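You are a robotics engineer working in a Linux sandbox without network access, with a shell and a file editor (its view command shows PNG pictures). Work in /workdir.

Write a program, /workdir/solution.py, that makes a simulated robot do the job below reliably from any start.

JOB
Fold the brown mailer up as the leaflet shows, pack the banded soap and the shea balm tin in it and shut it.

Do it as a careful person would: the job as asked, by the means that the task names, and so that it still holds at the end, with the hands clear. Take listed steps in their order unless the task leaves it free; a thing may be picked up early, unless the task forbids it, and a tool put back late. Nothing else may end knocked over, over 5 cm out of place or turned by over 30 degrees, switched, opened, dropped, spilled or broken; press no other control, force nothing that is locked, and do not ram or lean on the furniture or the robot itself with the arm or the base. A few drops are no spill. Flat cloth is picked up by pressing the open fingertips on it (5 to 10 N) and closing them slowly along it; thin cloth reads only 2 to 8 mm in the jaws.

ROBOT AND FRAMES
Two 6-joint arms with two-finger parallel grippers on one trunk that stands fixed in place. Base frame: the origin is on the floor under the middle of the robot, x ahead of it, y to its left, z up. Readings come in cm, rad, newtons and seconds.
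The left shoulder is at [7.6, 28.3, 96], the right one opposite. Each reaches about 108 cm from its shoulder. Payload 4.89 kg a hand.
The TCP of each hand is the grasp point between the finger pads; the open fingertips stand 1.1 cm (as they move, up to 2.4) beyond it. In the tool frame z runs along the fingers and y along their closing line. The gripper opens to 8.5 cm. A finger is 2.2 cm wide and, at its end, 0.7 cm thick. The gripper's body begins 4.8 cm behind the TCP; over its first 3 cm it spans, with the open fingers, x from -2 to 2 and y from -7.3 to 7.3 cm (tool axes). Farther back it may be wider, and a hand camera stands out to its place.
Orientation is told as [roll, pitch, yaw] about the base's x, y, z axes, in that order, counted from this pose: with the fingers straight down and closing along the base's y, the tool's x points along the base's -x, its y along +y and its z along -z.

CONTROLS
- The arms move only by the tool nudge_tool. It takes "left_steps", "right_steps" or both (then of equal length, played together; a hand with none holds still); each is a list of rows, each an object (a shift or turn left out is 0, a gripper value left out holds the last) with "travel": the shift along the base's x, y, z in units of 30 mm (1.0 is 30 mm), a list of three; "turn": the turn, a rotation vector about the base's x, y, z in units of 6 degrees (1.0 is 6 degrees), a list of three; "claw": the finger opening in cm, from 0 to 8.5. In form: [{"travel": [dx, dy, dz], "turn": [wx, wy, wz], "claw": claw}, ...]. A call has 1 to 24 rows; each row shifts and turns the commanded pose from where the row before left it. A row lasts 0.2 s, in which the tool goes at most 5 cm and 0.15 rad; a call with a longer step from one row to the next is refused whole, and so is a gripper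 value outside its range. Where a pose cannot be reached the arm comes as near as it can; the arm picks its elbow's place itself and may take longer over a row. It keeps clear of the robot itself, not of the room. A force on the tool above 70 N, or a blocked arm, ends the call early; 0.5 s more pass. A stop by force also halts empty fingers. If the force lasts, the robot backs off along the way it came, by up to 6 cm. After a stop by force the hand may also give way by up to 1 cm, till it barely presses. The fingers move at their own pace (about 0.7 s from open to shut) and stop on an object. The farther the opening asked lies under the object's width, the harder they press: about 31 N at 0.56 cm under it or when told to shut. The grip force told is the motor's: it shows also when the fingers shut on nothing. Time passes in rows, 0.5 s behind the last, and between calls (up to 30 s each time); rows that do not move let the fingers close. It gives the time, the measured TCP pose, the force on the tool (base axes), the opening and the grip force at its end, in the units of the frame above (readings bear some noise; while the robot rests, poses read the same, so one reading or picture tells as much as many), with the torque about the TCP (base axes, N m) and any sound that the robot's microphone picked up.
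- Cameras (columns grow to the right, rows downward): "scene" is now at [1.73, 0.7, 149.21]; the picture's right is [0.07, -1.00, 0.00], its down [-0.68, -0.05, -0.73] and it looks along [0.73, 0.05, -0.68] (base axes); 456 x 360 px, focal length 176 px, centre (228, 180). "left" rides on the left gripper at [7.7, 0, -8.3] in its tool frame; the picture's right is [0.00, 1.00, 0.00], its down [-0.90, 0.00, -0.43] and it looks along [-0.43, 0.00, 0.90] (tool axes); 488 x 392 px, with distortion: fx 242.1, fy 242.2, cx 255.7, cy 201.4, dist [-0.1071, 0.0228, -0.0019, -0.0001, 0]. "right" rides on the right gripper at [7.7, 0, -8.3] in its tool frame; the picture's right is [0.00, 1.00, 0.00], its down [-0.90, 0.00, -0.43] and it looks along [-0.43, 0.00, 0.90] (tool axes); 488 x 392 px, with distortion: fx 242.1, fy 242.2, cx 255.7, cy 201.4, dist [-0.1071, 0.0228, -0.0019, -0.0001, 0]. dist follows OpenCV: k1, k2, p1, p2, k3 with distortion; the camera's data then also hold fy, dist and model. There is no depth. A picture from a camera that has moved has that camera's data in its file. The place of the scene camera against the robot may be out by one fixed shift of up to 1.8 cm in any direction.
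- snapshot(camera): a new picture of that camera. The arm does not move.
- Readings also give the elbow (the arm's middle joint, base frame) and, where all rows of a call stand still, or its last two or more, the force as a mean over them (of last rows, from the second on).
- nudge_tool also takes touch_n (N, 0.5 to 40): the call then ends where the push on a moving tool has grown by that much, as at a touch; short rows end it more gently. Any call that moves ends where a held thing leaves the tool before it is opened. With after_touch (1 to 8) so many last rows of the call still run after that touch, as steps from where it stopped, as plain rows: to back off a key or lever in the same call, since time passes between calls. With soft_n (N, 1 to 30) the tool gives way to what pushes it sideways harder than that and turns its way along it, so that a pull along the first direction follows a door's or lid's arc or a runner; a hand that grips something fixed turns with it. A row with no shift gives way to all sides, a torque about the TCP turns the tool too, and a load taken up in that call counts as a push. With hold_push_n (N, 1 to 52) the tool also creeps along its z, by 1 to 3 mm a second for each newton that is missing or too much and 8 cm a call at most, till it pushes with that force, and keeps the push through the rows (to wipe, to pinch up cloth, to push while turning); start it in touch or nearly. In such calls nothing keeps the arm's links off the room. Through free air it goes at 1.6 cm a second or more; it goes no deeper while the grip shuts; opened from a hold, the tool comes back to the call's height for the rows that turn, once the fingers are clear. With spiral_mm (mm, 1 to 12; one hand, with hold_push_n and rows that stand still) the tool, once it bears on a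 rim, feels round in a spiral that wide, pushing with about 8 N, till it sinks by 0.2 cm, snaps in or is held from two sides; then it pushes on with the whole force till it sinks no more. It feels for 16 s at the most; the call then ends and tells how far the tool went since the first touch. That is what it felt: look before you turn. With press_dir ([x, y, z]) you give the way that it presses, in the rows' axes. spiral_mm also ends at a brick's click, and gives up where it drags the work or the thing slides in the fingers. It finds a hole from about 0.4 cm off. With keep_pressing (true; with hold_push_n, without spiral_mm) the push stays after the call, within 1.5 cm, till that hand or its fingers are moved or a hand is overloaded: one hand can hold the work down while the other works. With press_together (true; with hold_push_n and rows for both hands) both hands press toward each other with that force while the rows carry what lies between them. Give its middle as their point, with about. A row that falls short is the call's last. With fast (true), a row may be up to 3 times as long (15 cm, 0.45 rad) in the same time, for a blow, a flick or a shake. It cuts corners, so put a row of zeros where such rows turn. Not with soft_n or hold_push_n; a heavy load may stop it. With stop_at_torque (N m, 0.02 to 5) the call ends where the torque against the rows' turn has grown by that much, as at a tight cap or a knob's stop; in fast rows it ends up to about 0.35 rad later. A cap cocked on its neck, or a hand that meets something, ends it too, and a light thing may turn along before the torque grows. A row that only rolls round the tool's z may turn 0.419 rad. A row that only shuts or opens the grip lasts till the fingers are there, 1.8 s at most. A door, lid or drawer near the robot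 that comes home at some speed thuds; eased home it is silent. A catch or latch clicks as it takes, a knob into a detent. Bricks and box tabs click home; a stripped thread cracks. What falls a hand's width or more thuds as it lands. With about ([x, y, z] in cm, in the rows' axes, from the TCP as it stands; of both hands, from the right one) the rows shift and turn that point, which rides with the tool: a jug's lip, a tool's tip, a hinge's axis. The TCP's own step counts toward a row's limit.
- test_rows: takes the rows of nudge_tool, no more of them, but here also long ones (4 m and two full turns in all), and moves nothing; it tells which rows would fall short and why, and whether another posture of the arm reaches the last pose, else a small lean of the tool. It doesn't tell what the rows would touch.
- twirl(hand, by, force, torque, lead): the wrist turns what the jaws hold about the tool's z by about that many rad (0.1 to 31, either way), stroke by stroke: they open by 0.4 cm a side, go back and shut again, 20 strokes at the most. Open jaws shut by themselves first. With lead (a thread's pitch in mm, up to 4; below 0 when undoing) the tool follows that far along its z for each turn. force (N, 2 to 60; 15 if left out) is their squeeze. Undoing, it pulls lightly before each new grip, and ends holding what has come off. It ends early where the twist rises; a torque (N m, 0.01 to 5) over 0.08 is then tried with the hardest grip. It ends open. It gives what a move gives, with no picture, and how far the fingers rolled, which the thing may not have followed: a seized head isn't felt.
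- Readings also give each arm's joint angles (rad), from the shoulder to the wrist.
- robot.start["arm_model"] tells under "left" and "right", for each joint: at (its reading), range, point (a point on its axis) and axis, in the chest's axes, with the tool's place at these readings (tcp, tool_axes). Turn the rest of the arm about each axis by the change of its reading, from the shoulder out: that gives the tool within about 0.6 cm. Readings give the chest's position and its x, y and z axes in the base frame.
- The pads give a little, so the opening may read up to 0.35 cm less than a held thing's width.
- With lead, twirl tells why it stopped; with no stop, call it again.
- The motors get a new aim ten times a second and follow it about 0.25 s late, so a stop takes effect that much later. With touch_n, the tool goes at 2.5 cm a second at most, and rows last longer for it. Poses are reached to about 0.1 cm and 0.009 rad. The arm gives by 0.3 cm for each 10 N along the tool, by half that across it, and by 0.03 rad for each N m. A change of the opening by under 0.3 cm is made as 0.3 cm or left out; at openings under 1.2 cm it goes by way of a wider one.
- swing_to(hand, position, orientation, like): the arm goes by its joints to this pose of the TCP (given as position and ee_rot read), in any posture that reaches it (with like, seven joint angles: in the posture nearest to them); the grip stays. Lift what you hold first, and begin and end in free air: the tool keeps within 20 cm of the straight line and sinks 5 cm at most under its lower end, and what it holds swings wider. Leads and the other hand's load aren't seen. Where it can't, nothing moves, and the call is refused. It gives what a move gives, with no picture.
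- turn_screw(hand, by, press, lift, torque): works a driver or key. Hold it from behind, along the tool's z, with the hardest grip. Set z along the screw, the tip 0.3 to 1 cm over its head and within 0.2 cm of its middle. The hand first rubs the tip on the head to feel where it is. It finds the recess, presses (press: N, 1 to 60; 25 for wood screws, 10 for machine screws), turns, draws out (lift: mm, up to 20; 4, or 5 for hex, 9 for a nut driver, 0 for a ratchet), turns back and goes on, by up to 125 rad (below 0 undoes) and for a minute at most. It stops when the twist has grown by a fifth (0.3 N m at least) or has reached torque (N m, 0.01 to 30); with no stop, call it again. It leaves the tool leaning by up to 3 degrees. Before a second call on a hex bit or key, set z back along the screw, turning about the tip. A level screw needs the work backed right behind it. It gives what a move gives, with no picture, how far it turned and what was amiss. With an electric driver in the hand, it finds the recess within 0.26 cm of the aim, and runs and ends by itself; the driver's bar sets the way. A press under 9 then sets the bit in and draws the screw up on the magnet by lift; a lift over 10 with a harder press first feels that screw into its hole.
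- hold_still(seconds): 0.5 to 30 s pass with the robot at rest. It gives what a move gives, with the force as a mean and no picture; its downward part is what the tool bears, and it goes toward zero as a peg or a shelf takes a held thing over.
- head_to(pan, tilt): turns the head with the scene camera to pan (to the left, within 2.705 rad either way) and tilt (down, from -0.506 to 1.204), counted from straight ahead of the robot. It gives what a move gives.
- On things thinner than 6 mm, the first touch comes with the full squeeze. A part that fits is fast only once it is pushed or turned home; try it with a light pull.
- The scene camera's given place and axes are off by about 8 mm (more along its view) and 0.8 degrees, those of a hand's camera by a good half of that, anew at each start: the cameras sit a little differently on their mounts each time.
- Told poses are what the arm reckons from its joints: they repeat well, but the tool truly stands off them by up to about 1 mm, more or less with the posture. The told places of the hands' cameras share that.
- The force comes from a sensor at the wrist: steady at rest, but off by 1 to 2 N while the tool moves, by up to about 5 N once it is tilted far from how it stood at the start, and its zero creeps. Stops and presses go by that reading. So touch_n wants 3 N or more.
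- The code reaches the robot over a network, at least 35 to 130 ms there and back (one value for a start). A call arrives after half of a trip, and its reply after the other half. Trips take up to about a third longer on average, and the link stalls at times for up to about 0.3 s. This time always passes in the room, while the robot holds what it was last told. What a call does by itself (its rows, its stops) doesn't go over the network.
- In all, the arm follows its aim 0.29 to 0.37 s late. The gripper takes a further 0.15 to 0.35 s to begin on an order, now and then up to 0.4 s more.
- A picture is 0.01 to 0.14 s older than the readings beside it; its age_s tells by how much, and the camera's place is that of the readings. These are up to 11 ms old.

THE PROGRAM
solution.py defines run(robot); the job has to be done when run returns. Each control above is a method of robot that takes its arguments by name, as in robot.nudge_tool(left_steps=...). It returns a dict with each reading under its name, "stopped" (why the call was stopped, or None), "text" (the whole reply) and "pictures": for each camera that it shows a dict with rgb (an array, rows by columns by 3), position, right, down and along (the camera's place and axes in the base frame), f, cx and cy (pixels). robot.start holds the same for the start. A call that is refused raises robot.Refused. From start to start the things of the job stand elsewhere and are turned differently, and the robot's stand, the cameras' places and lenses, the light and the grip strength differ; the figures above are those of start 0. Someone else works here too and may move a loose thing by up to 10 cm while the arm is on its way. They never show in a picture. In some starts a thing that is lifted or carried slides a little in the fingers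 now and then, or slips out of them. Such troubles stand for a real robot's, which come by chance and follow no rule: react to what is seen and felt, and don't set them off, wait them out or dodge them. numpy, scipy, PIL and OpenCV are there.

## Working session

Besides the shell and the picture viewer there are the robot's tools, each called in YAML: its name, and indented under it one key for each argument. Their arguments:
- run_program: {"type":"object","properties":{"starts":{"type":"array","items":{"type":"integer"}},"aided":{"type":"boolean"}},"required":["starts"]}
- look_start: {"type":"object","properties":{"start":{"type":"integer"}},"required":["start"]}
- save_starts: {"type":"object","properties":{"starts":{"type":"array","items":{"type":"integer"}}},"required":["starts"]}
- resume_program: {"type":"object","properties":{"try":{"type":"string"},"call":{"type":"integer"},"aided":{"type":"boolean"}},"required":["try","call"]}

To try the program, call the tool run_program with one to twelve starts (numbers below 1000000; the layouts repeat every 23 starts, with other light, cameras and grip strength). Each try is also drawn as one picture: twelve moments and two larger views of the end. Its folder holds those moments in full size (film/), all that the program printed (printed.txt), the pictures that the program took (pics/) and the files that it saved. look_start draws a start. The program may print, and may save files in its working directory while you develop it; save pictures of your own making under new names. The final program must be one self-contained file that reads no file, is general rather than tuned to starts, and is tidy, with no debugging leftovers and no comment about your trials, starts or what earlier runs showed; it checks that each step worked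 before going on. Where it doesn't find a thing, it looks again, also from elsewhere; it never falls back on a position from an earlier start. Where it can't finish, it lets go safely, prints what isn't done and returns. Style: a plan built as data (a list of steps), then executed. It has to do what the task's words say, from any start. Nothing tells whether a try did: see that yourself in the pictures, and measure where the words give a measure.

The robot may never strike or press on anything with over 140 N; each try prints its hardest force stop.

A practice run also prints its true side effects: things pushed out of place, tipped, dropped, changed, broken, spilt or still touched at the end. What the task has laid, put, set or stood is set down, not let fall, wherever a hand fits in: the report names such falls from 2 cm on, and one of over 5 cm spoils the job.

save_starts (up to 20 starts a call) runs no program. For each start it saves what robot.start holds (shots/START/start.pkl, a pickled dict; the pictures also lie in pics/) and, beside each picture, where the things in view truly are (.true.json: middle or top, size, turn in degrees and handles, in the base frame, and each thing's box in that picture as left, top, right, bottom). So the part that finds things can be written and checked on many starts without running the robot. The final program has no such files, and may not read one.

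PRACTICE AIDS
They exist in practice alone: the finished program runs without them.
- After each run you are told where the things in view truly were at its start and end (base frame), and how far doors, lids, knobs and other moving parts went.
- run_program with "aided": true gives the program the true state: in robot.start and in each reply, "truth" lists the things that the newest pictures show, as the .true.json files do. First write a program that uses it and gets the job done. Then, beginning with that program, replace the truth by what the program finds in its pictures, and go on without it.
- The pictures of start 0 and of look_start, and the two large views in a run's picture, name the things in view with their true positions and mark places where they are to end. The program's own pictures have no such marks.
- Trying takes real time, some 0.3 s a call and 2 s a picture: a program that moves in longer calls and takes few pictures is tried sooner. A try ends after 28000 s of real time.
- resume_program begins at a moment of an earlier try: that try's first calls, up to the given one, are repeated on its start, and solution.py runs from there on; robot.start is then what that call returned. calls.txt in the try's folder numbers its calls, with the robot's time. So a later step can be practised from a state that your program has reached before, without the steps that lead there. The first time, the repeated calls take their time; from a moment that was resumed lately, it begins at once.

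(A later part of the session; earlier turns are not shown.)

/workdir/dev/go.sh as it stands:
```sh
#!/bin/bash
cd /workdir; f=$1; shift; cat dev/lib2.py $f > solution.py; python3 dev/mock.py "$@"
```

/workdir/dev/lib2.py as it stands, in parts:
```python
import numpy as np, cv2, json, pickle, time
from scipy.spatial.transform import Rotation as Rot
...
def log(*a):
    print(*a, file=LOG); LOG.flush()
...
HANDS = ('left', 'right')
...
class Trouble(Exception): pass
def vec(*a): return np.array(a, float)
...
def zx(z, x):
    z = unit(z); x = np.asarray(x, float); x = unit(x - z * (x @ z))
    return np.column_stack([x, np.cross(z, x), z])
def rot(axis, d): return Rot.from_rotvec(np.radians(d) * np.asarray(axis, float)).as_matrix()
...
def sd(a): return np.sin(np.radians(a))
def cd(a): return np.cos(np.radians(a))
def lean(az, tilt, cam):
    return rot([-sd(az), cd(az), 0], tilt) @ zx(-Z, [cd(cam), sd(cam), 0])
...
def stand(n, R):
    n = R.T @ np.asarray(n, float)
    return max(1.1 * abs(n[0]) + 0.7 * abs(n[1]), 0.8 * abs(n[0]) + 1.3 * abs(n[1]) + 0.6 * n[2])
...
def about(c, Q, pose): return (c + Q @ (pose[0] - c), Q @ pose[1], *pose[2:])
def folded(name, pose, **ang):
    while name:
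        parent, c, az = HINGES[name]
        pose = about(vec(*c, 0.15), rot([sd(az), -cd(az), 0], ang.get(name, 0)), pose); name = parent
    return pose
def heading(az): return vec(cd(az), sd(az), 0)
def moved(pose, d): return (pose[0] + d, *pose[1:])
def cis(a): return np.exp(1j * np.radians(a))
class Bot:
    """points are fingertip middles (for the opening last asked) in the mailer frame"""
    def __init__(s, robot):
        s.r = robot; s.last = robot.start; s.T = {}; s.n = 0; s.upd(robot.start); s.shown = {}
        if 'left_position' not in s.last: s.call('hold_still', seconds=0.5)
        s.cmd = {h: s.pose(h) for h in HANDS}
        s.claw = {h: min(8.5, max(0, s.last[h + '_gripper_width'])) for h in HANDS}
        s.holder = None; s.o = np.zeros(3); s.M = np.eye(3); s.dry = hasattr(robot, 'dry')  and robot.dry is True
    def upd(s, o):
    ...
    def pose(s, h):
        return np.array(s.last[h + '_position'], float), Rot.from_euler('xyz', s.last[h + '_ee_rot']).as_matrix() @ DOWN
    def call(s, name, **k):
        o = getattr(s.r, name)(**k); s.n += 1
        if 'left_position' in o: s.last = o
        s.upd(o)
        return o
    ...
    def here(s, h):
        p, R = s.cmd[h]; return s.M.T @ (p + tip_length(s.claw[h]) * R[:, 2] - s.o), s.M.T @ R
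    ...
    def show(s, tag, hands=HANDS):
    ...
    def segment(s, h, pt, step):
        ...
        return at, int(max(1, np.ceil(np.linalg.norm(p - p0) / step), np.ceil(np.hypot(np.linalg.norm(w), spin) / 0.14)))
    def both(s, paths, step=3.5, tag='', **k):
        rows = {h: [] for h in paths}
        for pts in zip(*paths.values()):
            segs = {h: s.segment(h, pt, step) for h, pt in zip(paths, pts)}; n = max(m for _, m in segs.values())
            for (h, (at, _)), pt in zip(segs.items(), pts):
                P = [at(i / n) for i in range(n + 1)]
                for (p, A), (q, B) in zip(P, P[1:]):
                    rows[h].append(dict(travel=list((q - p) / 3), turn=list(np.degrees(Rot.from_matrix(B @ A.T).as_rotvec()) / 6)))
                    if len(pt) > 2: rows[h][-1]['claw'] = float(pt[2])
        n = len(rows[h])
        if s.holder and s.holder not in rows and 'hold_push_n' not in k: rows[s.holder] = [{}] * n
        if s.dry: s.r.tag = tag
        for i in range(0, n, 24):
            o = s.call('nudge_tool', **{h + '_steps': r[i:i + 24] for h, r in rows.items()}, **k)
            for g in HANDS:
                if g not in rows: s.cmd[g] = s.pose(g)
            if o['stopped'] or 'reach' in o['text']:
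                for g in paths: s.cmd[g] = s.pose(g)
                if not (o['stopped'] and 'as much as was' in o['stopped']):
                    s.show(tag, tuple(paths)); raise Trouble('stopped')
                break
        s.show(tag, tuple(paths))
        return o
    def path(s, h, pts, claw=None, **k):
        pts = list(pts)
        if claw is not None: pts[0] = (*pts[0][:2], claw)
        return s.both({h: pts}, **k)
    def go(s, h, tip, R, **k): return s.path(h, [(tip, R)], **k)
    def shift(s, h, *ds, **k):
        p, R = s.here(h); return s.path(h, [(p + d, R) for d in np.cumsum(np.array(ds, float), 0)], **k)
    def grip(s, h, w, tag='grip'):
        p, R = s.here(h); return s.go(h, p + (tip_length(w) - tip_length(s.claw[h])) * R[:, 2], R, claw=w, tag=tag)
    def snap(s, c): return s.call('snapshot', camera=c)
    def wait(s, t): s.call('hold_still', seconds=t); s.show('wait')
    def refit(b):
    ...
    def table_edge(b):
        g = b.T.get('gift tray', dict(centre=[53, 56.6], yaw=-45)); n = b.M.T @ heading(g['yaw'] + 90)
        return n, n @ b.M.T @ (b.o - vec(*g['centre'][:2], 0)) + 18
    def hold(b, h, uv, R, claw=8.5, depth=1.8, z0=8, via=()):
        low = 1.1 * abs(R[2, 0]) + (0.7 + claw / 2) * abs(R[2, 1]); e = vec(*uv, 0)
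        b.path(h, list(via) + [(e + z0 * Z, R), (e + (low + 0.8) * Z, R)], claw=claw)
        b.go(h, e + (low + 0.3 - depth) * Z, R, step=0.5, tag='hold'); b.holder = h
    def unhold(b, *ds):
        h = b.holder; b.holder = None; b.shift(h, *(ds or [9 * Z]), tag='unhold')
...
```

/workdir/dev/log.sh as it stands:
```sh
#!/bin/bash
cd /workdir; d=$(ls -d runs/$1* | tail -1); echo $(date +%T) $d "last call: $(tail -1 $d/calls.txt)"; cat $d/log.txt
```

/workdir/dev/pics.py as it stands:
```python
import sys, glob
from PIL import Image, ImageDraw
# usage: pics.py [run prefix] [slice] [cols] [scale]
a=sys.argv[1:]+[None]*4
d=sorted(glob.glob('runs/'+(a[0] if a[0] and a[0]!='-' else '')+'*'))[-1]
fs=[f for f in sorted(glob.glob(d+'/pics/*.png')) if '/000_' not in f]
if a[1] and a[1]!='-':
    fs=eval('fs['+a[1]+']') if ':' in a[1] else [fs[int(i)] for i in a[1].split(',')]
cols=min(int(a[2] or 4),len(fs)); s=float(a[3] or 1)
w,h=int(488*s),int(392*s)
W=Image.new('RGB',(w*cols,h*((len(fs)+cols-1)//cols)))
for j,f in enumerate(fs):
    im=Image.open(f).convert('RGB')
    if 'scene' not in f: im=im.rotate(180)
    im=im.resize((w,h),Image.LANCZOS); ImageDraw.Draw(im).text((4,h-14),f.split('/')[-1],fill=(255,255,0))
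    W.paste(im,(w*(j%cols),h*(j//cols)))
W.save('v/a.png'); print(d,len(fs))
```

```bash
cd /workdir
python3 - <<'E'
s=open('dev/lib2.py').read()
s=s.replace("class Bot:","""def mirror(s, pose): return pose if s > 0 else (pose[0] * [-1, 1, 1], np.diag([-1, 1, 1]) @ pose[1] @ np.diag([1, -1, 1]), *pose[2:])
def against(name, uv, R, gap=0, **ang):
    p, Q = folded(name, (vec(*uv, 0), np.eye(3)), **ang)
    return p - (stand(-Q[:, 2], R) + gap) * Q[:, 2], R
HAND = {-1: 'left', 1: 'right'}
class Bot:""")
open('dev/lib2.py','w').write(s)
E
cat > dev/e3.py <<'E'
def back_wall(b):
    n, c = b.table_edge()
    RH = lean(-60, 50, -60); toe = -1.1 * RH[:, 0]; p = vec(6.5, -9.9, 0.3)
    tilt = lambda a, pose: about(-c * n, rot(np.cross(n, Z), a), pose)
    def fork(a, beta, w): return folded('lw', (vec(-11, 16.3, 0.15) + 1.5 * heading(-beta), zx(heading(-beta), heading(270 - beta))), B=a, lw=w)
    f = fork(0, 0, 40)
    b.both({'right': [(p + toe + 8 * Z, RH, 0), (p + toe + 0.6 * Z, RH)], 'left': [(*moved(f, [-5, 0, 10]), 6.5), moved(f, [-5, 0, 3.2])]})
    b.path('right', [(tilt(a, (p, RH))[0] + toe, RH) for a in np.linspace(0, 11, 4)], tag='tilt')
    b.path('left', [moved(f, 3.2 * Z)], step=1.5)
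    b.path('left', [moved(f, 3.2 * Z)] * 6, claw=0, tag='close')
    b.both({'right': [(p + toe + 0.2 * Z, RH), (p + toe + 1.5 * Z, RH)], 'left': [f, f]}, step=0.5, tag='down')
    b.hold('right', (2.5, -3.3), lean(-60, 65, -60), claw=0, z0=2.5, depth=1.3)
    arc = lambda a: fork(a, np.interp(a, [0, 60], [0, 42]), np.interp(a, [50, 150], [40, -15]))
    for a0, a1 in ((0, 125), (125, 150), (150, 88)):
        b.path('left', [arc(a) for a in np.linspace(a0, a1, abs(a1 - a0) // 6 + 1)], tag=f'a{a1}')
    b.grip('left', 4)
    b.shift('left', -7 * b.here('left')[1][:, 2], tag='out')
    b.unhold(3 * Z, [6, -10, 0])
def front_wall(b):
    b.hold('left', (-4, 2.4), lean(225, 20, 270), claw=0, z0=10, via=[(vec(-14, -3, 14), lean(225, 20, 270))], depth=1.3)
    face = lambda a: against('F', (6, -9.45), lean(-70, np.interp(a, [30, 140], [60, 35]), -70), F=a)
    b.path('right', [moved(face(0), [2, -6, 2]), moved(face(0), [2, -5, -1.5]), moved(face(0), [0, 0, -1.5])], claw=0, tag='under')
    b.path('right', [face(a) for a in range(0, 91, 10)], tag='f90')
    b.path('right', [face(a) for a in np.linspace(100, 148, 6)], tag='f148')
    b.path('right', [face(a) for a in range(130, 69, -15)] + [moved(face(70), [2, -3, 7])], tag='off')
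    b.unhold(9 * Z, [-10, -6, 2])
def pinch_front(b, s):
    h = HAND[s]; f = mirror(s, (vec(3, -5.15, 3.4), lean(0, 40, 0)))
    b.path(h, [moved(f, [0, -1.5, 7]), moved(f, [0, -0.5, 0])], claw=4)
    b.path(h, [f] * 7, claw=0, tag='pinch')
    b.shift(h, -0.5 * Z, tag='seat'); b.holder = h
def let_go(b):
    h = b.holder; b.holder = None; s = -1 if h == 'left' else 1
    b.shift(h, 0.4 * Z); b.grip(h, 4); b.shift(h, [0, -0.5, 6], [9 * s, -3, 1], tag='gone')
def ears(b, s):
    h = HAND[s]
    for name, sv, az in (('rfe', -1, 0), ('rbe', 1, -15)):
        R = lean(az, 45, 270)
        face = lambda a, gap=0: mirror(s, against(name, (12.1, sv * 7.1), R, gap, F=88, B=80, **{name: a}))
        b.path(h, [moved(face(0, 1), [4 * s, 0, 6]), moved(face(0, 1), [4 * s, 0, 0]), face(0, 1)] + [face(a) for a in range(0, 91, 15)], claw=0, tag='e90')
        b.path(h, [face(a) for a in np.linspace(105, 162, 5)], tag='e162')
        b.path(h, [face(a) for a in (140, 115, 90, 65)] + [moved(face(65), [5 * s, 0, 3])], tag='off')
def main(b):
    b.refit(); back_wall(b); b.refit(); front_wall(b)
    for s in (-1, 1):
        b.refit(); pinch_front(b, -s); ears(b, s); b.snap(HAND[s]); let_go(b)
E
dev/go.sh dev/e3.py 8 0 9 | grep -v "right low"
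```

```text
dry 8 done 46 calls 94 s
dry 0 done 46 calls 94 s
dry 9 done 46 calls 94 s
```

resume_program:
  try: "016_start8"
  call: 6
  aided: true

```text
start 8: the program ran to its end; ended at 122 s after 46 calls; force stops 0; side effects: none; picture: runs/022_start8/film.png
truly, at the start (base frame, cm): brown mailer middle [74.2, 25.9, 74.1], turned -27.0 degrees; banded soap middle [93.9, -1.0, 75.0], turned -136.0 degrees; brown mailer inside top [74.4, 26.2, 74.3], turned -27.0 degrees; shea balm tin middle [102.0, 15.3, 74.9], turned -10.0 degrees; brown mailer left back ear middle [68.2, 37.8, 74.1], turned to 0.0 degrees (shut 90.0, open 0.0); brown mailer left inner wall middle [58.0, 34.0, 74.1], turned to -0.0 degrees (shut 90.0, open 0.0); gift tray middle [53.0, 56.6, 75.4], turned -45.0 degrees; brown mailer left lid wing middle [72.6, 44.6, 74.1], turned to 0.0 degrees (shut 90.0, open 0.0); brown mailer left wall top middle [60.8, 32.6, 74.1], turned to -0.0 degrees (shut 90.0, open 0.0); brown mailer left outer wall middle [63.7, 31.2, 74.1], turned to -0.0 degrees (shut 90.0, open 0.0); brown mailer back wall middle [77.8, 33.1, 74.1], turned to -0.0 degrees (shut 90.0, open 0.0); brown mailer left front ear middle [61.1, 23.6, 74.1], turned to -0.0 degrees (shut 90.0, open 0.0); brown mailer lid middle [81.4, 40.1, 74.1], turned to -0.0 degrees (shut 90.0, open 0.0); brown mailer tuck flap middle [84.8, 46.8, 74.1], turned to -0.0 degrees (shut 90.0, open 0.0); brown mailer front wall middle [70.6, 18.7, 74.1], turned to 0.0 degrees (shut 90.0, open 0.0); brown mailer right lid wing middle [90.2, 35.7, 74.1], turned to 0.0 degrees (shut 90.0, open 0.0)
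truly, at the end (base frame, cm): brown mailer middle [74.4, 23.5, 74.1], turned -76.0 degrees; banded soap middle [93.9, -1.0, 75.0], turned -136.0 degrees; brown mailer inside top [74.7, 23.6, 74.3], turned -76.0 degrees; brown mailer right inner wall middle [78.8, 5.9, 74.2], turned to 0.4 degrees (shut 90.0, open 0.0); brown mailer right wall top middle [78.0, 8.9, 74.2], turned to 0.6 degrees (shut 90.0, open 0.0); brown mailer right outer wall middle [77.2, 12.1, 74.2], turned to 0.1 degrees (shut 90.0, open 0.0); brown mailer right back ear middle [80.9, 15.9, 77.6], turned to 79.1 degrees (shut 90.0, open 0.0); brown mailer left front ear middle [68.3, 31.0, 77.5], turned to 83.6 degrees (shut 90.0, open 0.0); brown mailer right lid wing middle [86.6, 16.4, 83.7], turned to 0.2 degrees (shut 90.0, open 0.0); brown mailer right front ear middle [72.6, 13.9, 77.5], turned to 81.9 degrees (shut 90.0, open 0.0); brown mailer left outer wall middle [71.5, 34.9, 74.2], turned to 0.1 degrees (shut 90.0, open 0.0); brown mailer left wall top middle [70.7, 38.0, 74.2], turned to 0.2 degrees (shut 90.0, open 0.0); brown mailer left inner wall middle [69.9, 41.1, 74.2], turned to -0.0 degrees (shut 90.0, open 0.0); brown mailer front wall middle [68.4, 22.0, 76.8], turned to 69.2 degrees (shut 90.0, open 0.0); brown mailer left back ear middle [76.5, 33.4, 77.6], turned to 75.0 degrees (shut 90.0, open 0.0); brown mailer back wall middle [80.7, 25.1, 76.7], turned to 61.9 degrees (shut 90.0, open 0.0)
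truly, parts that move: brown mailer left back ear turns from 90 (shut) to 0 (open) degrees: 0 at the start, -12.2 to 148.4 on the way, 75 at the end; brown mailer left inner wall turns from 90 (shut) to 0 (open) degrees: -0 at the start, -0 to -0 on the way, -0 at the end; brown mailer left lid wing turns from 90 (shut) to 0 (open) degrees: 0 at the start, -12.8 to 39.8 on the way, 2.4 at the end; brown mailer left wall top turns from 90 (shut) to 0 (open) degrees: -0 at the start, -0 to 0.2 on the way, 0.2 at the end; brown mailer left outer wall turns from 90 (shut) to 0 (open) degrees: -0 at the start, -0 to 0.2 on the way, 0.1 at the end; brown mailer back wall turns from 90 (shut) to 0 (open) degrees: -0 at the start, -2.9 to 141.4 on the way, 61.9 at the end; brown mailer left front ear turns from 90 (shut) to 0 (open) degrees: -0 at the start, -0 to 83.7 on the way, 83.6 at the end; brown mailer lid turns from 90 (shut) to 0 (open) degrees: -0 at the start, -2.8 to 9 on the way, 0.3 at the end
```

```bash
cd /workdir && dev/log.sh
```

```text
09:28:08 runs/022_start8 last call: 52 122.4 s nudge_tool
#2 29s tilt: r(6.20 -9.35 0.76) F(-1.9 0.5 4.8) MOVED(0.1 -0.2 2.2 y1 t11) F=-2 
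#4 32s close: l(-9.05 16.28 4.49) F(-0.5 1.3 1.3) w0.28 MOVED(-0.0 -0.2 1.9 y1 t8) F=-5 B=-3 L=-2 ro=2 lw=33 
#5 35s down: r(6.11 -9.32 2.41) F(-2.5 0.9 -0.1) l(-9.11 16.30 1.29) F(-1.1 1.1 1.5) w0.28 MOVED(0.1 -0.2 0.2 y1 t0) F=-1 B=-0 L=1 ro=1 lw=40 
#7 37s hold: r(2.47 -3.27 1.22) F(-1.6 -2.0 24.8) MOVED(0.1 -0.1 0.1 y1 t0) 
#8 42s a125: l(-9.47 -1.09 9.50) F(10.0 -10.3 27.7) w0.28 H24 MOVED(-0.0 -0.3 0.1 y2 t0) B=117 L=9 lw=-2 
#9 44s a150: l(-9.60 -3.66 6.65) F(4.9 -3.0 26.2) w0.32 H19 F=0 B=141 T=-13 lbe=-12 rbe=-12 lw=-13 
#10 47s a88: l(-9.41 4.74 11.06) F(8.4 1.0 19.3) w0.32 H23 B=92 L=-3 T=-1 lbe=-2 rbe=-2 lw=19 
#11 49s grip: l(-9.52 4.74 11.11) F(-1.3 1.0 1.7) w4.0 H24 B=87 L=1 lw=4 
#12 51s out: l(-14.82 3.16 15.07) F(-0.8 1.5 1.8) w4.0 H24 B=70 lw=2 
#13 53s unhold: r(8.45 -13.31 2.84) F(-2.9 1.5 0.2) 
#15 59s hold: l(-3.99 2.34 0.55) F(-1.5 -4.7 21.0) 
#16 61s under: r(5.99 -9.50 -2.51) F(-2.4 0.5 0.0) H21 
#17 63s f90: r(5.95 -6.31 4.43) F(-3.1 -2.0 -1.9) H20 MOVED(0.1 0.3 0.1 y2 t0) F=81 B=67 
#18 65s f148: r(5.94 -1.78 3.06) F(-3.3 -4.3 5.5) H19 MOVED(0.1 0.4 0.1 y2 t0) F=137 rfe=-4 
#19 68s off: r(8.00 -10.80 10.72) F(-2.8 0.7 -0.1) H19 MOVED(0.1 0.4 0.1 y2 t0) F=69 rfe=-1 
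#20 70s unhold: l(-13.94 -3.72 10.48) F(-0.7 1.3 1.3) MOVED(0.1 0.3 0.1 y2 t0) 
#22 75s pinch: r(3.02 -5.15 3.51) F(-1.2 -0.1 2.2) w0.32 F=90 B=66 
#23 76s seat: r(3.01 -5.14 3.51) F(-1.4 -2.7 10.9) w0.28 
#24 80s e90: l(-9.13 -1.63 2.22) F(-1.7 0.4 1.6) H10 MOVED(0.1 0.2 0.1 y-0 t0) 
#25 81s e162: l(-5.47 -2.83 2.23) F(-1.3 1.9 2.1) H11 MOVED(0.1 0.2 0.2 y-0 t0) 
#26 83s off: l(-16.03 -2.37 5.20) F(-1.3 1.4 1.6) H11 
#27 86s e90: l(-9.25 1.89 2.68) F(-2.1 2.0 1.3) H11 MOVED(0.2 0.1 0.1 y-0 t0) B=77 lbe=85 
#28 88s e162: l(-5.44 3.31 2.41) F(-1.8 1.2 1.8) H10 MOVED(0.2 0.1 0.1 y-0 t0) B=66 lbe=148 
#29 90s off: l(-16.08 2.76 5.52) F(-0.6 1.7 1.3) H10 MOVED(0.1 0.2 0.1 y-0 t0) B=65 lbe=75 
#32 93s grip: r(3.19 -5.12 3.61) F(-1.1 -0.6 -0.8) w4.0 MOVED(0.2 0.4 0.1 y-0 t0) F=69 lfe=84 
#33 94s gone: r(12.15 -8.65 10.38) F(-0.5 -0.5 -0.7) w4.0 MOVED(0.2 0.4 0.1 y-0 t0) 
#35 100s pinch: l(-3.07 -5.15 3.55) F(-1.1 1.5 4.2) w0.28 MOVED(-0.1 0.1 0.1 y-0 t0) F=90 B=64 
#36 101s seat: l(-3.07 -5.12 3.55) F(-0.0 -2.5 16.6) w0.32 MOVED(-0.1 0.1 0.2 y-0 t0) 
#37 106s e90: r(9.09 -1.57 2.27) F(0.4 -0.4 0.1) H16 MOVED(-0.1 0.1 0.2 y-0 t0) rfe=86 
#38 108s e162: r(5.46 -2.77 2.22) F(0.1 -0.1 -0.2) H16 MOVED(-0.1 0.1 0.2 y-0 t0) rfe=161 
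#39 110s off: r(15.90 -2.33 5.12) F(-1.2 -0.7 -0.3) H17 MOVED(-0.2 0.1 0.1 y-0 t0) rfe=82 
#40 114s e90: r(9.09 2.03 2.66) F(-0.5 0.2 -0.4) H15 MOVED(-0.3 0.1 0.1 y-0 t0) B=76 rbe=86 
#41 116s e162: r(5.32 3.50 2.43) F(-0.6 -0.8 0.1) H17 MOVED(-0.3 0.1 0.1 y-0 t0) B=62 rbe=149 
#42 118s off: r(15.97 2.94 5.62) F(-1.9 0.5 -0.3) H16 MOVED(-0.3 0.1 0.1 y-0 t0) rbe=79 
#45 121s grip: l(-3.26 -5.06 3.63) F(-1.3 0.6 1.2) w4.0 MOVED(-0.3 0.3 0.1 y-0 t0) F=69 
#46 122s gone: l(-12.14 -8.68 10.43) F(-0.9 1.2 1.6) w4.0 MOVED(-0.3 0.3 0.1 y-0 t0) 
end MOVED(-0.3 0.3 0.1 y-0 t0) F=69 B=62 lfe=84 rfe=82 lbe=75 rbe=79  real 211 s
```

```bash
cd /workdir
sed -i '/^def main/,$d' dev/e3.py; cat > dev/go.sh <<'E'
#!/bin/bash
cd /workdir; f=$1; shift; cat dev/lib2.py dev/e3.py $f > solution.py; python3 dev/mock.py "$@" | grep -v "right low"
E
cat > dev/e4.py <<'E'
def side(b, s):
    h = HAND[s]; H = HAND[-s]; W = 4.6
    def outer(u, z, tilt, w=W):
        R = lean(0, tilt, 270)
        return mirror(s, (vec(u, 0, z) + w / 2 * vec(-cd(tilt), 0, sd(tilt)), R, w))
    seat = b.here(H); up = about(vec(-8.8 * s, 0, 0), rot(Y, -7 * s), moved(seat, 0.5 * Z))
    b.both({h: [outer(24, 9, 50), outer(24, 0.9, 50)], H: [seat, up]}, tag='tilt')
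    b.path(h, [outer(17.8, 0.9, 50)], step=1.5)
    b.path(H, [seat], step=0.4, tag='seat')
    b.path(h, [outer(8.8 + 9 * cd(a), 9 * sd(a), 50) for a in range(10, 106, 8)], tag='up')
    b.path(h, [outer(8.8 + 9 * cd(a), 9 * sd(a), 50) for a in range(90, 44, -15)] + [outer(21, 9.5, 50), outer(23, 3, 50)], tag='off')
    b.snap(H)
    b.path(h, [outer(16, 3, 50), outer(12, 4.8, 50)], step=1, tag='plough')
    b.path(h, [outer(9.0, 4.8, 50)], step=0.6, tag='over')
    b.path(h, [outer(9.0, 4.8, t) for t in (43, 36, 29, 22)], tag='t22')
    b.path(h, [outer(9.0, 4.8, t) for t in (15, 8, 0)], tag='t0')
    b.path(h, [outer(9.0, 3.8, 0, 3.5)] * 3 + [outer(9.0, 2.8, 0, 2.5)] * 3, tag='down')
    b.path(h, [outer(9.0, 1.8, 0, 1.6)] * 3, tag='down')
    b.go(h, vec(8.47 * s, 0, 1.5), b.here(h)[1], claw=0.3, tag='shut')
    b.wait(1); b.snap(H)
    b.grip(h, 3); b.shift(h, 7 * Z, [8 * s, -3, 3], tag='off'); b.snap(h)
def main(b):
    b.refit(); pinch_front(b, 1); side(b, -1)
E
dev/go.sh dev/e4.py 8 0 9
```

```text
dry 8 done 21 calls 33 s
dry 0 done 21 calls 33 s
dry 9 done 21 calls 34 s
```

resume_program:
  try: "022_start8"
  call: 52
  aided: true

```text
start 8: the program ran to its end; ended at 151 s after 14 calls; force stops 0; side effects: soap mailer front is still touched; soap mailer left side is still touched; soap mailer left inner is still touched; picture: runs/023_start8/film.png
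truly, at the start (base frame, cm): brown mailer middle [74.2, 25.9, 74.1], turned -27.0 degrees; banded soap middle [93.9, -1.0, 75.0], turned -136.0 degrees; brown mailer inside top [74.4, 26.2, 74.3], turned -27.0 degrees; shea balm tin middle [102.0, 15.3, 74.9], turned -10.0 degrees; brown mailer left back ear middle [68.2, 37.8, 74.1], turned to 0.0 degrees (shut 90.0, open 0.0); brown mailer left inner wall middle [58.0, 34.0, 74.1], turned to -0.0 degrees (shut 90.0, open 0.0); gift tray middle [53.0, 56.6, 75.4], turned -45.0 degrees; brown mailer left lid wing middle [72.6, 44.6, 74.1], turned to 0.0 degrees (shut 90.0, open 0.0); brown mailer left wall top middle [60.8, 32.6, 74.1], turned to -0.0 degrees (shut 90.0, open 0.0); brown mailer left outer wall middle [63.7, 31.2, 74.1], turned to -0.0 degrees (shut 90.0, open 0.0); brown mailer back wall middle [77.8, 33.1, 74.1], turned to -0.0 degrees (shut 90.0, open 0.0); brown mailer left front ear middle [61.1, 23.6, 74.1], turned to -0.0 degrees (shut 90.0, open 0.0); brown mailer lid middle [81.4, 40.1, 74.1], turned to -0.0 degrees (shut 90.0, open 0.0); brown mailer tuck flap middle [84.8, 46.8, 74.1], turned to -0.0 degrees (shut 90.0, open 0.0); brown mailer front wall middle [70.6, 18.7, 74.1], turned to 0.0 degrees (shut 90.0, open 0.0); brown mailer right lid wing middle [90.2, 35.7, 74.1], turned to 0.0 degrees (shut 90.0, open 0.0)
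truly, at the end (base frame, cm): brown mailer middle [74.5, 23.3, 74.2], turned -76.0 degrees; banded soap middle [93.9, -1.0, 75.0], turned -136.0 degrees; brown mailer inside top [74.9, 23.4, 74.3], turned -76.0 degrees; brown mailer left inner wall middle [72.8, 30.2, 77.8], turned to 97.2 degrees (shut 90.0, open 0.0); brown mailer left back ear middle [76.8, 32.7, 77.6], turned to 88.6 degrees (shut 90.0, open 0.0); brown mailer front wall middle [69.5, 22.0, 77.0], turned to 89.3 degrees (shut 90.0, open 0.0); brown mailer right front ear middle [73.8, 14.0, 76.9], turned to 81.8 degrees (shut 90.0, open 0.0); brown mailer right outer wall middle [77.4, 11.9, 74.2], turned to 0.9 degrees (shut 90.0, open 0.0); brown mailer back wall middle [80.9, 24.9, 76.7], turned to 61.4 degrees (shut 90.0, open 0.0); brown mailer right back ear middle [81.1, 15.7, 77.6], turned to 79.0 degrees (shut 90.0, open 0.0); brown mailer left lid wing middle [82.1, 35.3, 83.7], turned to 2.3 degrees (shut 90.0, open 0.0); brown mailer right wall top middle [78.2, 8.8, 74.2], turned to 0.6 degrees (shut 90.0, open 0.0); brown mailer lid middle [84.5, 25.8, 83.6], turned to 0.1 degrees (shut 90.0, open 0.0); brown mailer right inner wall middle [78.9, 5.7, 74.3], turned to 0.4 degrees (shut 90.0, open 0.0); brown mailer right lid wing middle [86.9, 16.3, 83.7], turned to 0.2 degrees (shut 90.0, open 0.0); brown mailer tuck flap middle [88.1, 26.7, 90.2], turned to -1.0 degrees (shut 90.0, open 0.0)
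truly, parts that move: brown mailer left back ear turns from 90 (shut) to 0 (open) degrees: 0 at the start, -12.2 to 148.4 on the way, 88.6 at the end; brown mailer left inner wall turns from 90 (shut) to 0 (open) degrees: -0 at the start, -0 to 97.2 on the way, 97.2 at the end; brown mailer left lid wing turns from 90 (shut) to 0 (open) degrees: 0 at the start, -12.8 to 39.8 on the way, 2.3 at the end; brown mailer left wall top turns from 90 (shut) to 0 (open) degrees: -0 at the start, -0 to 66.5 on the way, 57.3 at the end; brown mailer left outer wall turns from 90 (shut) to 0 (open) degrees: -0 at the start, -0 to 90.5 on the way, 88.4 at the end; brown mailer back wall turns from 90 (shut) to 0 (open) degrees: -0 at the start, -2.9 to 141.4 on the way, 61.4 at the end; brown mailer left front ear turns from 90 (shut) to 0 (open) degrees: -0 at the start, -0 to 90.2 on the way, 89.3 at the end; brown mailer lid turns from 90 (shut) to 0 (open) degrees: -0 at the start, -2.8 to 9 on the way, 0.1 at the end
```

```bash
cd /workdir && dev/log.sh; python3 dev/pics.py - -3: 3 1
```

```text
09:33:45 runs/023_start8 last call: 66 151.0 s nudge_tool
#2 128s pinch: r(3.06 -5.17 3.52) F(-0.9 -0.6 2.2) w0.28 F=90 B=61 T=-1 rfe=82 lbe=75 rbe=79 lw=2 
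#3 129s seat: r(3.05 -5.16 3.52) F(-1.0 -3.1 11.7) w0.28 
#4 132s tilt: l(-22.49 0.06 2.69) F(-1.2 0.8 2.1) w4.6 r(3.60 -5.13 4.14) F(-1.3 -0.8 0.1) w0.28 MOVED(0.3 0.1 1.1 y-0 t6) ro=6 
#6 135s seat: r(3.12 -5.07 3.51) F(0.3 -2.5 9.8) w0.28 MOVED(0.2 0.1 0.2 y-0 t0) ro=1 
#7 138s up: l(-6.14 0.01 10.68) F(-4.2 1.7 1.6) w4.65 H10 MOVED(0.2 0.1 0.2 y-0 t0) lbe=90 
#8 141s off: l(-21.57 -0.00 4.75) F(-1.5 1.7 2.2) w4.6 H10 MOVED(0.2 0.1 0.1 y-0 t0) lbe=75 
#10 144s plough: l(-10.53 -0.08 6.58) F(-2.0 0.9 1.0) w4.6 H10 MOVED(0.2 0.1 0.1 y-0 t0) lo=89 lt=3 lfe=89 lbe=89 
#11 146s over: l(-7.61 0.01 6.61) F(-4.4 0.1 2.8) w4.71 H10 MOVED(0.2 0.2 0.1 y-0 t0) lo=90 lt=32 lbe=91 
#12 148s t22: l(-6.88 -0.05 5.79) F(-2.5 0.5 4.0) w4.76 H8 MOVED(0.2 0.2 0.1 y-0 t0) lt=64 lbe=94 
#13 149s t0: l(-6.66 -0.04 4.96) F(-1.5 -0.9 3.3) w4.76 H8 MOVED(0.2 0.2 0.1 y-0 t0) lt=66 
#14 151s down: l(-7.64 -0.01 2.97) F(-0.1 -0.3 1.0) w2.44 H0 MOVED(0.2 0.1 0.2 y-0 t0) lo=88 lt=57 lbe=89  stopped in row 6 (left hand): the held thing left the tool; the commanded pose is now the measured one
TROUBLE stopped
end MOVED(0.2 0.1 0.2 y-0 t0) F=89 B=61 lo=88 lt=57 lfe=89 rfe=82 lbe=89 rbe=79 lw=2  real 59 s
runs/023_start8 1
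```

View /workdir/v/a.png

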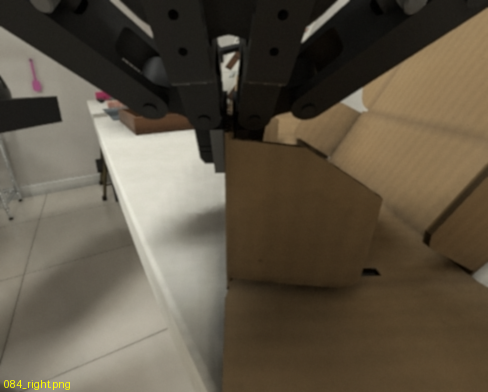

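```bash
cd /workdir && cat > dev/e5.py <<'E'
def main(b):
    b.refit(); s = -1; h = 'left'; H = 'right'; b.claw[H] = 0
    b.shift(H, -0.4 * Z, tag='seat'); b.holder = H
    R = lean(0, 0, 270)
    for w in (1.8, 1.3, 0.3):
        b.go(h, vec((9 - max(w, 1) / 2) * s, 0, 2), R)
        b.grip(h, w)
    b.grip(h, 3); b.shift(h, 7 * Z, tag='off'); b.snap(h)
    let_go(b)
    b.go(h, vec(-3, -5, 9), lean(200, 0, 90 + 20)); b.snap(h)
    b.go(h, vec(-14, 0, 8), lean(180, 45, 180)); b.snap(h); b.wait(5)
E
dev/go.sh dev/e5.py
```

```text
(no output)
```

resume_program:
  try: "023_start8"
  call: 66
  aided: true

```text
start 8: the program ran to its end; ended at 178 s after 18 calls; force stops 0; side effects: none; picture: runs/024_start8/film.png
truly, at the start (base frame, cm): brown mailer middle [74.2, 25.9, 74.1], turned -27.0 degrees; banded soap middle [93.9, -1.0, 75.0], turned -136.0 degrees; brown mailer inside top [74.4, 26.2, 74.3], turned -27.0 degrees; shea balm tin middle [102.0, 15.3, 74.9], turned -10.0 degrees; brown mailer left back ear middle [68.2, 37.8, 74.1], turned to 0.0 degrees (shut 90.0, open 0.0); brown mailer left inner wall middle [58.0, 34.0, 74.1], turned to -0.0 degrees (shut 90.0, open 0.0); gift tray middle [53.0, 56.6, 75.4], turned -45.0 degrees; brown mailer left lid wing middle [72.6, 44.6, 74.1], turned to 0.0 degrees (shut 90.0, open 0.0); brown mailer left wall top middle [60.8, 32.6, 74.1], turned to -0.0 degrees (shut 90.0, open 0.0); brown mailer left outer wall middle [63.7, 31.2, 74.1], turned to -0.0 degrees (shut 90.0, open 0.0); brown mailer back wall middle [77.8, 33.1, 74.1], turned to -0.0 degrees (shut 90.0, open 0.0); brown mailer left front ear middle [61.1, 23.6, 74.1], turned to -0.0 degrees (shut 90.0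, open 0.0); brown mailer lid middle [81.4, 40.1, 74.1], turned to -0.0 degrees (shut 90.0, open 0.0); brown mailer tuck flap middle [84.8, 46.8, 74.1], turned to -0.0 degrees (shut 90.0, open 0.0); brown mailer front wall middle [70.6, 18.7, 74.1], turned to 0.0 degrees (shut 90.0, open 0.0); brown mailer right lid wing middle [90.2, 35.7, 74.1], turned to 0.0 degrees (shut 90.0, open 0.0)
truly, at the end (base frame, cm): brown mailer middle [74.8, 23.3, 74.1], turned -76.0 degrees; brown mailer inside top [75.1, 23.4, 74.3], turned -76.0 degrees; shea balm tin middle [102.0, 15.3, 74.9], turned -10.0 degrees; brown mailer left wall top middle [71.6, 35.5, 79.0], turned to 33.6 degrees (shut 90.0, open 0.0); brown mailer left inner wall middle [72.2, 33.1, 80.6], turned to 68.5 degrees (shut 90.0, open 0.0); brown mailer left outer wall middle [72.1, 33.7, 76.4], turned to 50.4 degrees (shut 90.0, open 0.0); brown mailer left front ear middle [68.7, 30.8, 77.5], turned to 83.7 degrees (shut 90.0, open 0.0); brown mailer left back ear middle [76.9, 33.2, 77.6], turned to 75.1 degrees (shut 90.0, open 0.0); brown mailer right front ear middle [73.0, 13.8, 77.5], turned to 81.8 degrees (shut 90.0, open 0.0); brown mailer left lid wing middle [82.1, 35.3, 83.8], turned to 2.3 degrees (shut 90.0, open 0.0); brown mailer right wall top middle [78.5, 8.8, 74.2], turned to 0.6 degrees (shut 90.0, open 0.0); brown mailer right outer wall middle [77.7, 11.9, 74.2], turned to 0.7 degrees (shut 90.0, open 0.0); brown mailer right inner wall middle [79.3, 5.8, 74.3], turned to 0.4 degrees (shut 90.0, open 0.0); brown mailer front wall middle [68.8, 21.8, 76.8], turned to 69.2 degrees (shut 90.0, open 0.0); brown mailer right back ear middle [81.3, 15.8, 77.6], turned to 79.0 degrees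 (shut 90.0, open 0.0); brown mailer back wall middle [81.1, 24.9, 76.7], turned to 62.4 degrees (shut 90.0, open 0.0)
truly, parts that move: brown mailer left back ear turns from 90 (shut) to 0 (open) degrees: 0 at the start, 0 to 95.3 on the way, 75.1 at the end; brown mailer left inner wall turns from 90 (shut) to 0 (open) degrees: -0 at the start, -0 to 123.2 on the way, 68.5 at the end; brown mailer left lid wing turns from 90 (shut) to 0 (open) degrees: 0 at the start, 0 to 2.3 on the way, 2.3 at the end; brown mailer left wall top turns from 90 (shut) to 0 (open) degrees: -0 at the start, -0 to 66.5 on the way, 33.6 at the end; brown mailer left outer wall turns from 90 (shut) to 0 (open) degrees: -0 at the start, -0 to 90.5 on the way, 50.4 at the end; brown mailer back wall turns from 90 (shut) to 0 (open) degrees: -0 at the start, -0 to 62.4 on the way, 62.4 at the end; brown mailer left front ear turns from 90 (shut) to 0 (open) degrees: -0 at the start, -0 to 90.3 on the way, 83.7 at the end; brown mailer lid turns from 90 (shut) to 0 (open) degrees: -0 at the start, -0 to 0.3 on the way, -0 at the end
```

```bash
cd /workdir && dev/log.sh; python3 dev/pics.py - -3: 3 1
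```

```text
09:36:40 runs/024_start8 last call: 84 178.1 s hold_still
#1 152s seat: r(2.90 -5.19 3.49) F(-1.0 -2.1 7.2) w0.28 F=89 B=62 lo=88 lt=57 li=97 lfe=89 rfe=82 lbe=89 rbe=79 lw=2 
#3 154s grip: l(-8.01 0.04 2.10) F(2.0 0.3 1.5) w2.05 H7 lt=54 li=110 
#5 157s grip: l(-8.29 0.00 2.11) F(4.3 0.3 1.2) w1.73 H7 lo=90 li=115 
#7 159s grip: l(-8.58 -0.02 2.12) F(-1.0 0.9 2.2) w1.13 H8 li=123 lbe=90 
#8 160s grip: l(-8.43 -0.04 2.22) F(3.0 0.4 3.7) w3.04 H7 lt=41 li=118 
#9 161s off: l(-8.53 -0.00 9.09) F(-0.3 -0.3 -0.5) w2.99 H6 lo=51 lt=34 li=69 lfe=86 lbe=75 
#12 163s grip: r(3.03 -5.11 3.61) F(-0.9 -0.5 -0.5) w4.0 MOVED(0.0 0.3 0.1 y-0 t0) F=69 lfe=84 
#13 165s gone: r(12.04 -8.64 10.62) F(-0.9 -0.1 -1.1) w4.0 MOVED(0.0 0.3 0.1 y-0 t0) 
#18 178s wait: l(-14.05 -0.06 8.11) F(-0.8 1.6 1.4) w2.99 r(11.96 -8.63 10.60) F(-1.1 -0.4 -0.5) w4.0 MOVED(0.0 0.3 0.1 y-0 t0) 
end MOVED(0.0 0.3 0.1 y-0 t0) F=69 lo=50 lt=34 li=68 lfe=84 rfe=82 lbe=75 rbe=79 lw=2  real 52 s
runs/024_start8 3
```

View /workdir/v/a.png

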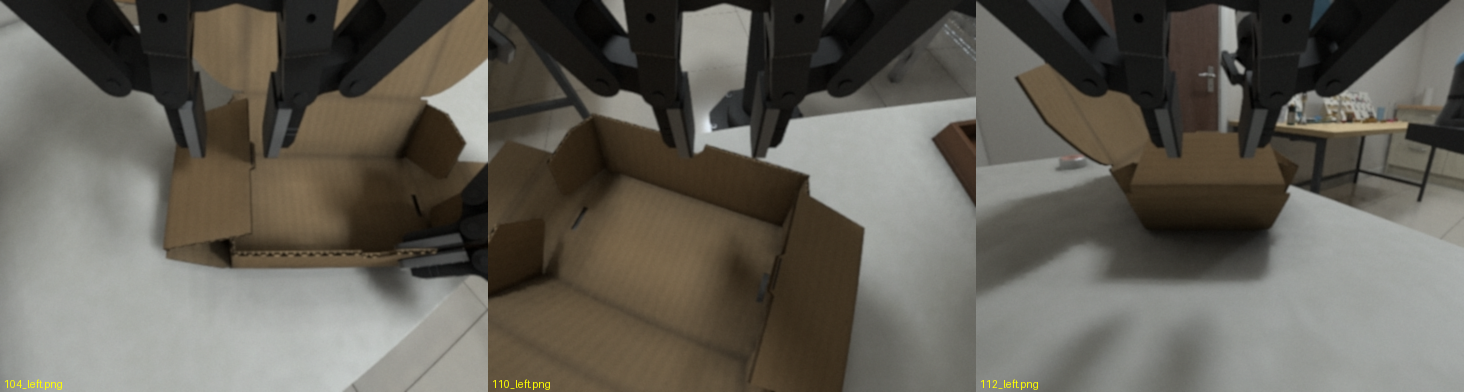

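```bash
cd /workdir
python3 - <<'E'
s=open('dev/lib2.py').read()
a=s.index("    def both(s, paths"); e=s.index("    def path(s, h")
s=s[:a]+'''    def both(s, paths, step=3.5, tag='', **k):
        now = dict(s.cmd); way = {h: [] for h in paths}
        for pts in zip(*paths.values()):
            segs = {h: s.segment(h, pt, step) for h, pt in zip(paths, pts)}; n = max(m for _, m in segs.values())
            for (h, (at, _)), pt in zip(segs.items(), pts): way[h] += [(*at((i + 1) / n), *pt[2:]) for i in range(n)]
        n = len(way[h]); i = 0
        if s.holder and s.holder not in way and 'hold_push_n' not in k: way[s.holder] = [s.cmd[s.holder]] * n
        if s.dry: s.r.tag = tag
        while i < n:
            rows = {}
            for h, P in way.items():
                P = [now[h]] + P[i:i + 24]; now[h] = P[-1]
                rows[h + '_steps'] = [dict(travel=list((q[0] - p[0]) / 3), turn=list(np.degrees(Rot.from_matrix(q[1] @ p[1].T).as_rotvec()) / 6), **{'claw': float(w) for w in q[2:]}) for p, q in zip(P, P[1:])]
            o = s.call('nudge_tool', **rows, **k)
            for g in HANDS:
                if g not in way: s.cmd[g] = s.pose(g)
            if o['stopped'] and 'left the tool' in o['stopped']:
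                i += int(re.search(r'row (\\d+)', o['text']).group(1)) - 1; now = {h: s.pose(h) for h in way}; log('  (left the tool)'); continue
            if o['stopped'] or 'reach' in o['text']:
                for g in way: s.cmd[g] = s.pose(g)
                if not (o['stopped'] and 'as much as was' in o['stopped']):
                    s.show(tag, tuple(paths)); raise Trouble('stopped')
                break
            i += 24
            if i < n: s.show('', tuple(paths))
        s.show(tag, tuple(paths))
        return o
'''+s[e:]
s=s.replace("import numpy as np, cv2,","import numpy as np, re, cv2,")
open('dev/lib2.py','w').write(s)
s=open('dev/e3.py').read()
s=s.replace("((0, 125), (125, 150), (150, 88))","((0, 135), (135, 75))")
s=s.replace("""    b.unhold(3 * Z, [6, -10, 0])
""","""    face = lambda a: against('B', (-4, 9.6), lean(140, np.interp(a, [80, 150], [45, 15]), 140), B=a)
    b.path('left', [moved(face(60), [-12, 2, 6]), moved(face(60), [-10, 2, 3]), moved(face(60), [0, 1, 1])] + [face(a) for a in range(60, 141, 10)], claw=0, tag='b140')
    for a in (150, 160, 170, 178): b.path('left', [face(a - 5), face(a)], tag=f'b{a}')
    b.path('left', [face(a) for a in range(165, 69, -12)] + [moved(face(70), [-12, 1, 5])], tag='off')
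    b.wait(10)
    b.unhold(3 * Z, [6, -10, 0])
""")
s=s.replace("""    b.path('right', [face(a) for a in np.linspace(100, 148, 6)], tag='f148')
    b.path('right', [face(a) for a in range(130, 69, -15)]""","""    b.path('right', [face(a) for a in np.linspace(100, 150, 6)], tag='f150')
    for a in (160, 170, 180): b.path('right', [face(a - 5), face(a)], tag=f'f{a}')
    b.path('right', [face(a) for a in range(160, 69, -15)]""")
s=s.replace("via=[(vec(-14, -3, 14), lean(225, 20, 270))]","via=[(vec(-19, -1, 12), lean(200, 30, 220)), (vec(-12, 0, 10), lean(225, 20, 270))]")
open('dev/e3.py','w').write(s)
E
sed -i '/^def main/,$d' dev/e4.py; cat dev/e4.py >> dev/e3.py
cat > dev/e4.py <<'E'
def main(b):
    b.refit(); back_wall(b); b.refit(); front_wall(b); b.wait(20)
E
dev/go.sh dev/e4.py 8 9
```

```text
dry 8 done 30 calls 60 s
dry 9 done 30 calls 61 s
```

resume_program:
  try: "016_start8"
  call: 6
  aided: true

```text
start 8: the program ran to its end; ended at 116 s after 30 calls; force stops 0; side effects: none; picture: runs/025_start8/film.png
truly, at the start (base frame, cm): brown mailer middle [74.2, 25.9, 74.1], turned -27.0 degrees; banded soap middle [93.9, -1.0, 75.0], turned -136.0 degrees; brown mailer inside top [74.4, 26.2, 74.3], turned -27.0 degrees; shea balm tin middle [102.0, 15.3, 74.9], turned -10.0 degrees; brown mailer left back ear middle [68.2, 37.8, 74.1], turned to 0.0 degrees (shut 90.0, open 0.0); brown mailer left inner wall middle [58.0, 34.0, 74.1], turned to -0.0 degrees (shut 90.0, open 0.0); gift tray middle [53.0, 56.6, 75.4], turned -45.0 degrees; brown mailer left lid wing middle [72.6, 44.6, 74.1], turned to 0.0 degrees (shut 90.0, open 0.0); brown mailer left wall top middle [60.8, 32.6, 74.1], turned to -0.0 degrees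 (shut 90.0, open 0.0); brown mailer left outer wall middle [63.7, 31.2, 74.1], turned to -0.0 degrees (shut 90.0, open 0.0); brown mailer back wall middle [77.8, 33.1, 74.1], turned to -0.0 degrees (shut 90.0, open 0.0); brown mailer left front ear middle [61.1, 23.6, 74.1], turned to -0.0 degrees (shut 90.0, open 0.0); brown mailer lid middle [81.4, 40.1, 74.1], turned to -0.0 degrees (shut 90.0, open 0.0); brown mailer tuck flap middle [84.8, 46.8, 74.1], turned to -0.0 degrees (shut 90.0, open 0.0); brown mailer front wall middle [70.6, 18.7, 74.1], turned to 0.0 degrees (shut 90.0, open 0.0); brown mailer right lid wing middle [90.2, 35.7, 74.1], turned to 0.0 degrees (shut 90.0, open 0.0)
truly, at the end (base frame, cm): brown mailer middle [73.7, 23.2, 74.1], turned -73.0 degrees; banded soap middle [93.9, -1.0, 75.0], turned -136.0 degrees; brown mailer inside top [74.1, 23.3, 74.3], turned -73.0 degrees; shea balm tin middle [102.0, 15.3, 74.9], turned -10.0 degrees; brown mailer left front ear middle [64.7, 31.5, 76.8], turned to -18.9 degrees (shut 90.0, open 0.0); brown mailer left lid wing middle [77.3, 34.5, 84.9], turned to 7.7 degrees (shut 90.0, open 0.0); brown mailer right front ear middle [70.7, 11.2, 76.8], turned to -18.9 degrees (shut 90.0, open 0.0); brown mailer left inner wall middle [68.5, 40.5, 74.2], turned to -0.0 degrees (shut 90.0, open 0.0); brown mailer left outer wall middle [70.3, 34.4, 74.2], turned to 0.1 degrees (shut 90.0, open 0.0); brown mailer front wall middle [68.4, 21.6, 77.0], turned to 81.8 degrees (shut 90.0, open 0.0); brown mailer left back ear middle [77.2, 35.0, 76.7], turned to -34.1 degrees (shut 90.0, open 0.0); brown mailer right outer wall middle [77.1, 11.9, 74.2], turned to 0.0 degrees (shut 90.0, open 0.0);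 brown mailer lid middle [80.4, 25.2, 84.8], turned to -6.0 degrees (shut 90.0, open 0.0); brown mailer right wall top middle [78.0, 8.8, 74.2], turned to 0.6 degrees (shut 90.0, open 0.0); brown mailer back wall middle [79.0, 24.7, 77.0], turned to 82.9 degrees (shut 90.0, open 0.0); brown mailer tuck flap middle [82.1, 25.7, 92.1], turned to -1.3 degrees (shut 90.0, open 0.0)
truly, parts that move: brown mailer left back ear turns from 90 (shut) to 0 (open) degrees: 0 at the start, -72.4 to 0 on the way, -34.1 at the end; brown mailer left inner wall turns from 90 (shut) to 0 (open) degrees: -0 at the start, -0 to -0 on the way, -0 at the end; brown mailer left lid wing turns from 90 (shut) to 0 (open) degrees: 0 at the start, -6.3 to 39.8 on the way, 7.7 at the end; brown mailer left wall top turns from 90 (shut) to 0 (open) degrees: -0 at the start, -0 to -0 on the way, -0 at the end; brown mailer left outer wall turns from 90 (shut) to 0 (open) degrees: -0 at the start, -0 to 0.1 on the way, 0.1 at the end; brown mailer back wall turns from 90 (shut) to 0 (open) degrees: -0 at the start, -2.9 to 159.6 on the way, 82.9 at the end; brown mailer left front ear turns from 90 (shut) to 0 (open) degrees: -0 at the start, -18.9 to -0 on the way, -18.9 at the end; brown mailer lid turns from 90 (shut) to 0 (open) degrees: -0 at the start, -22 to 5.1 on the way, -6 at the end
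```

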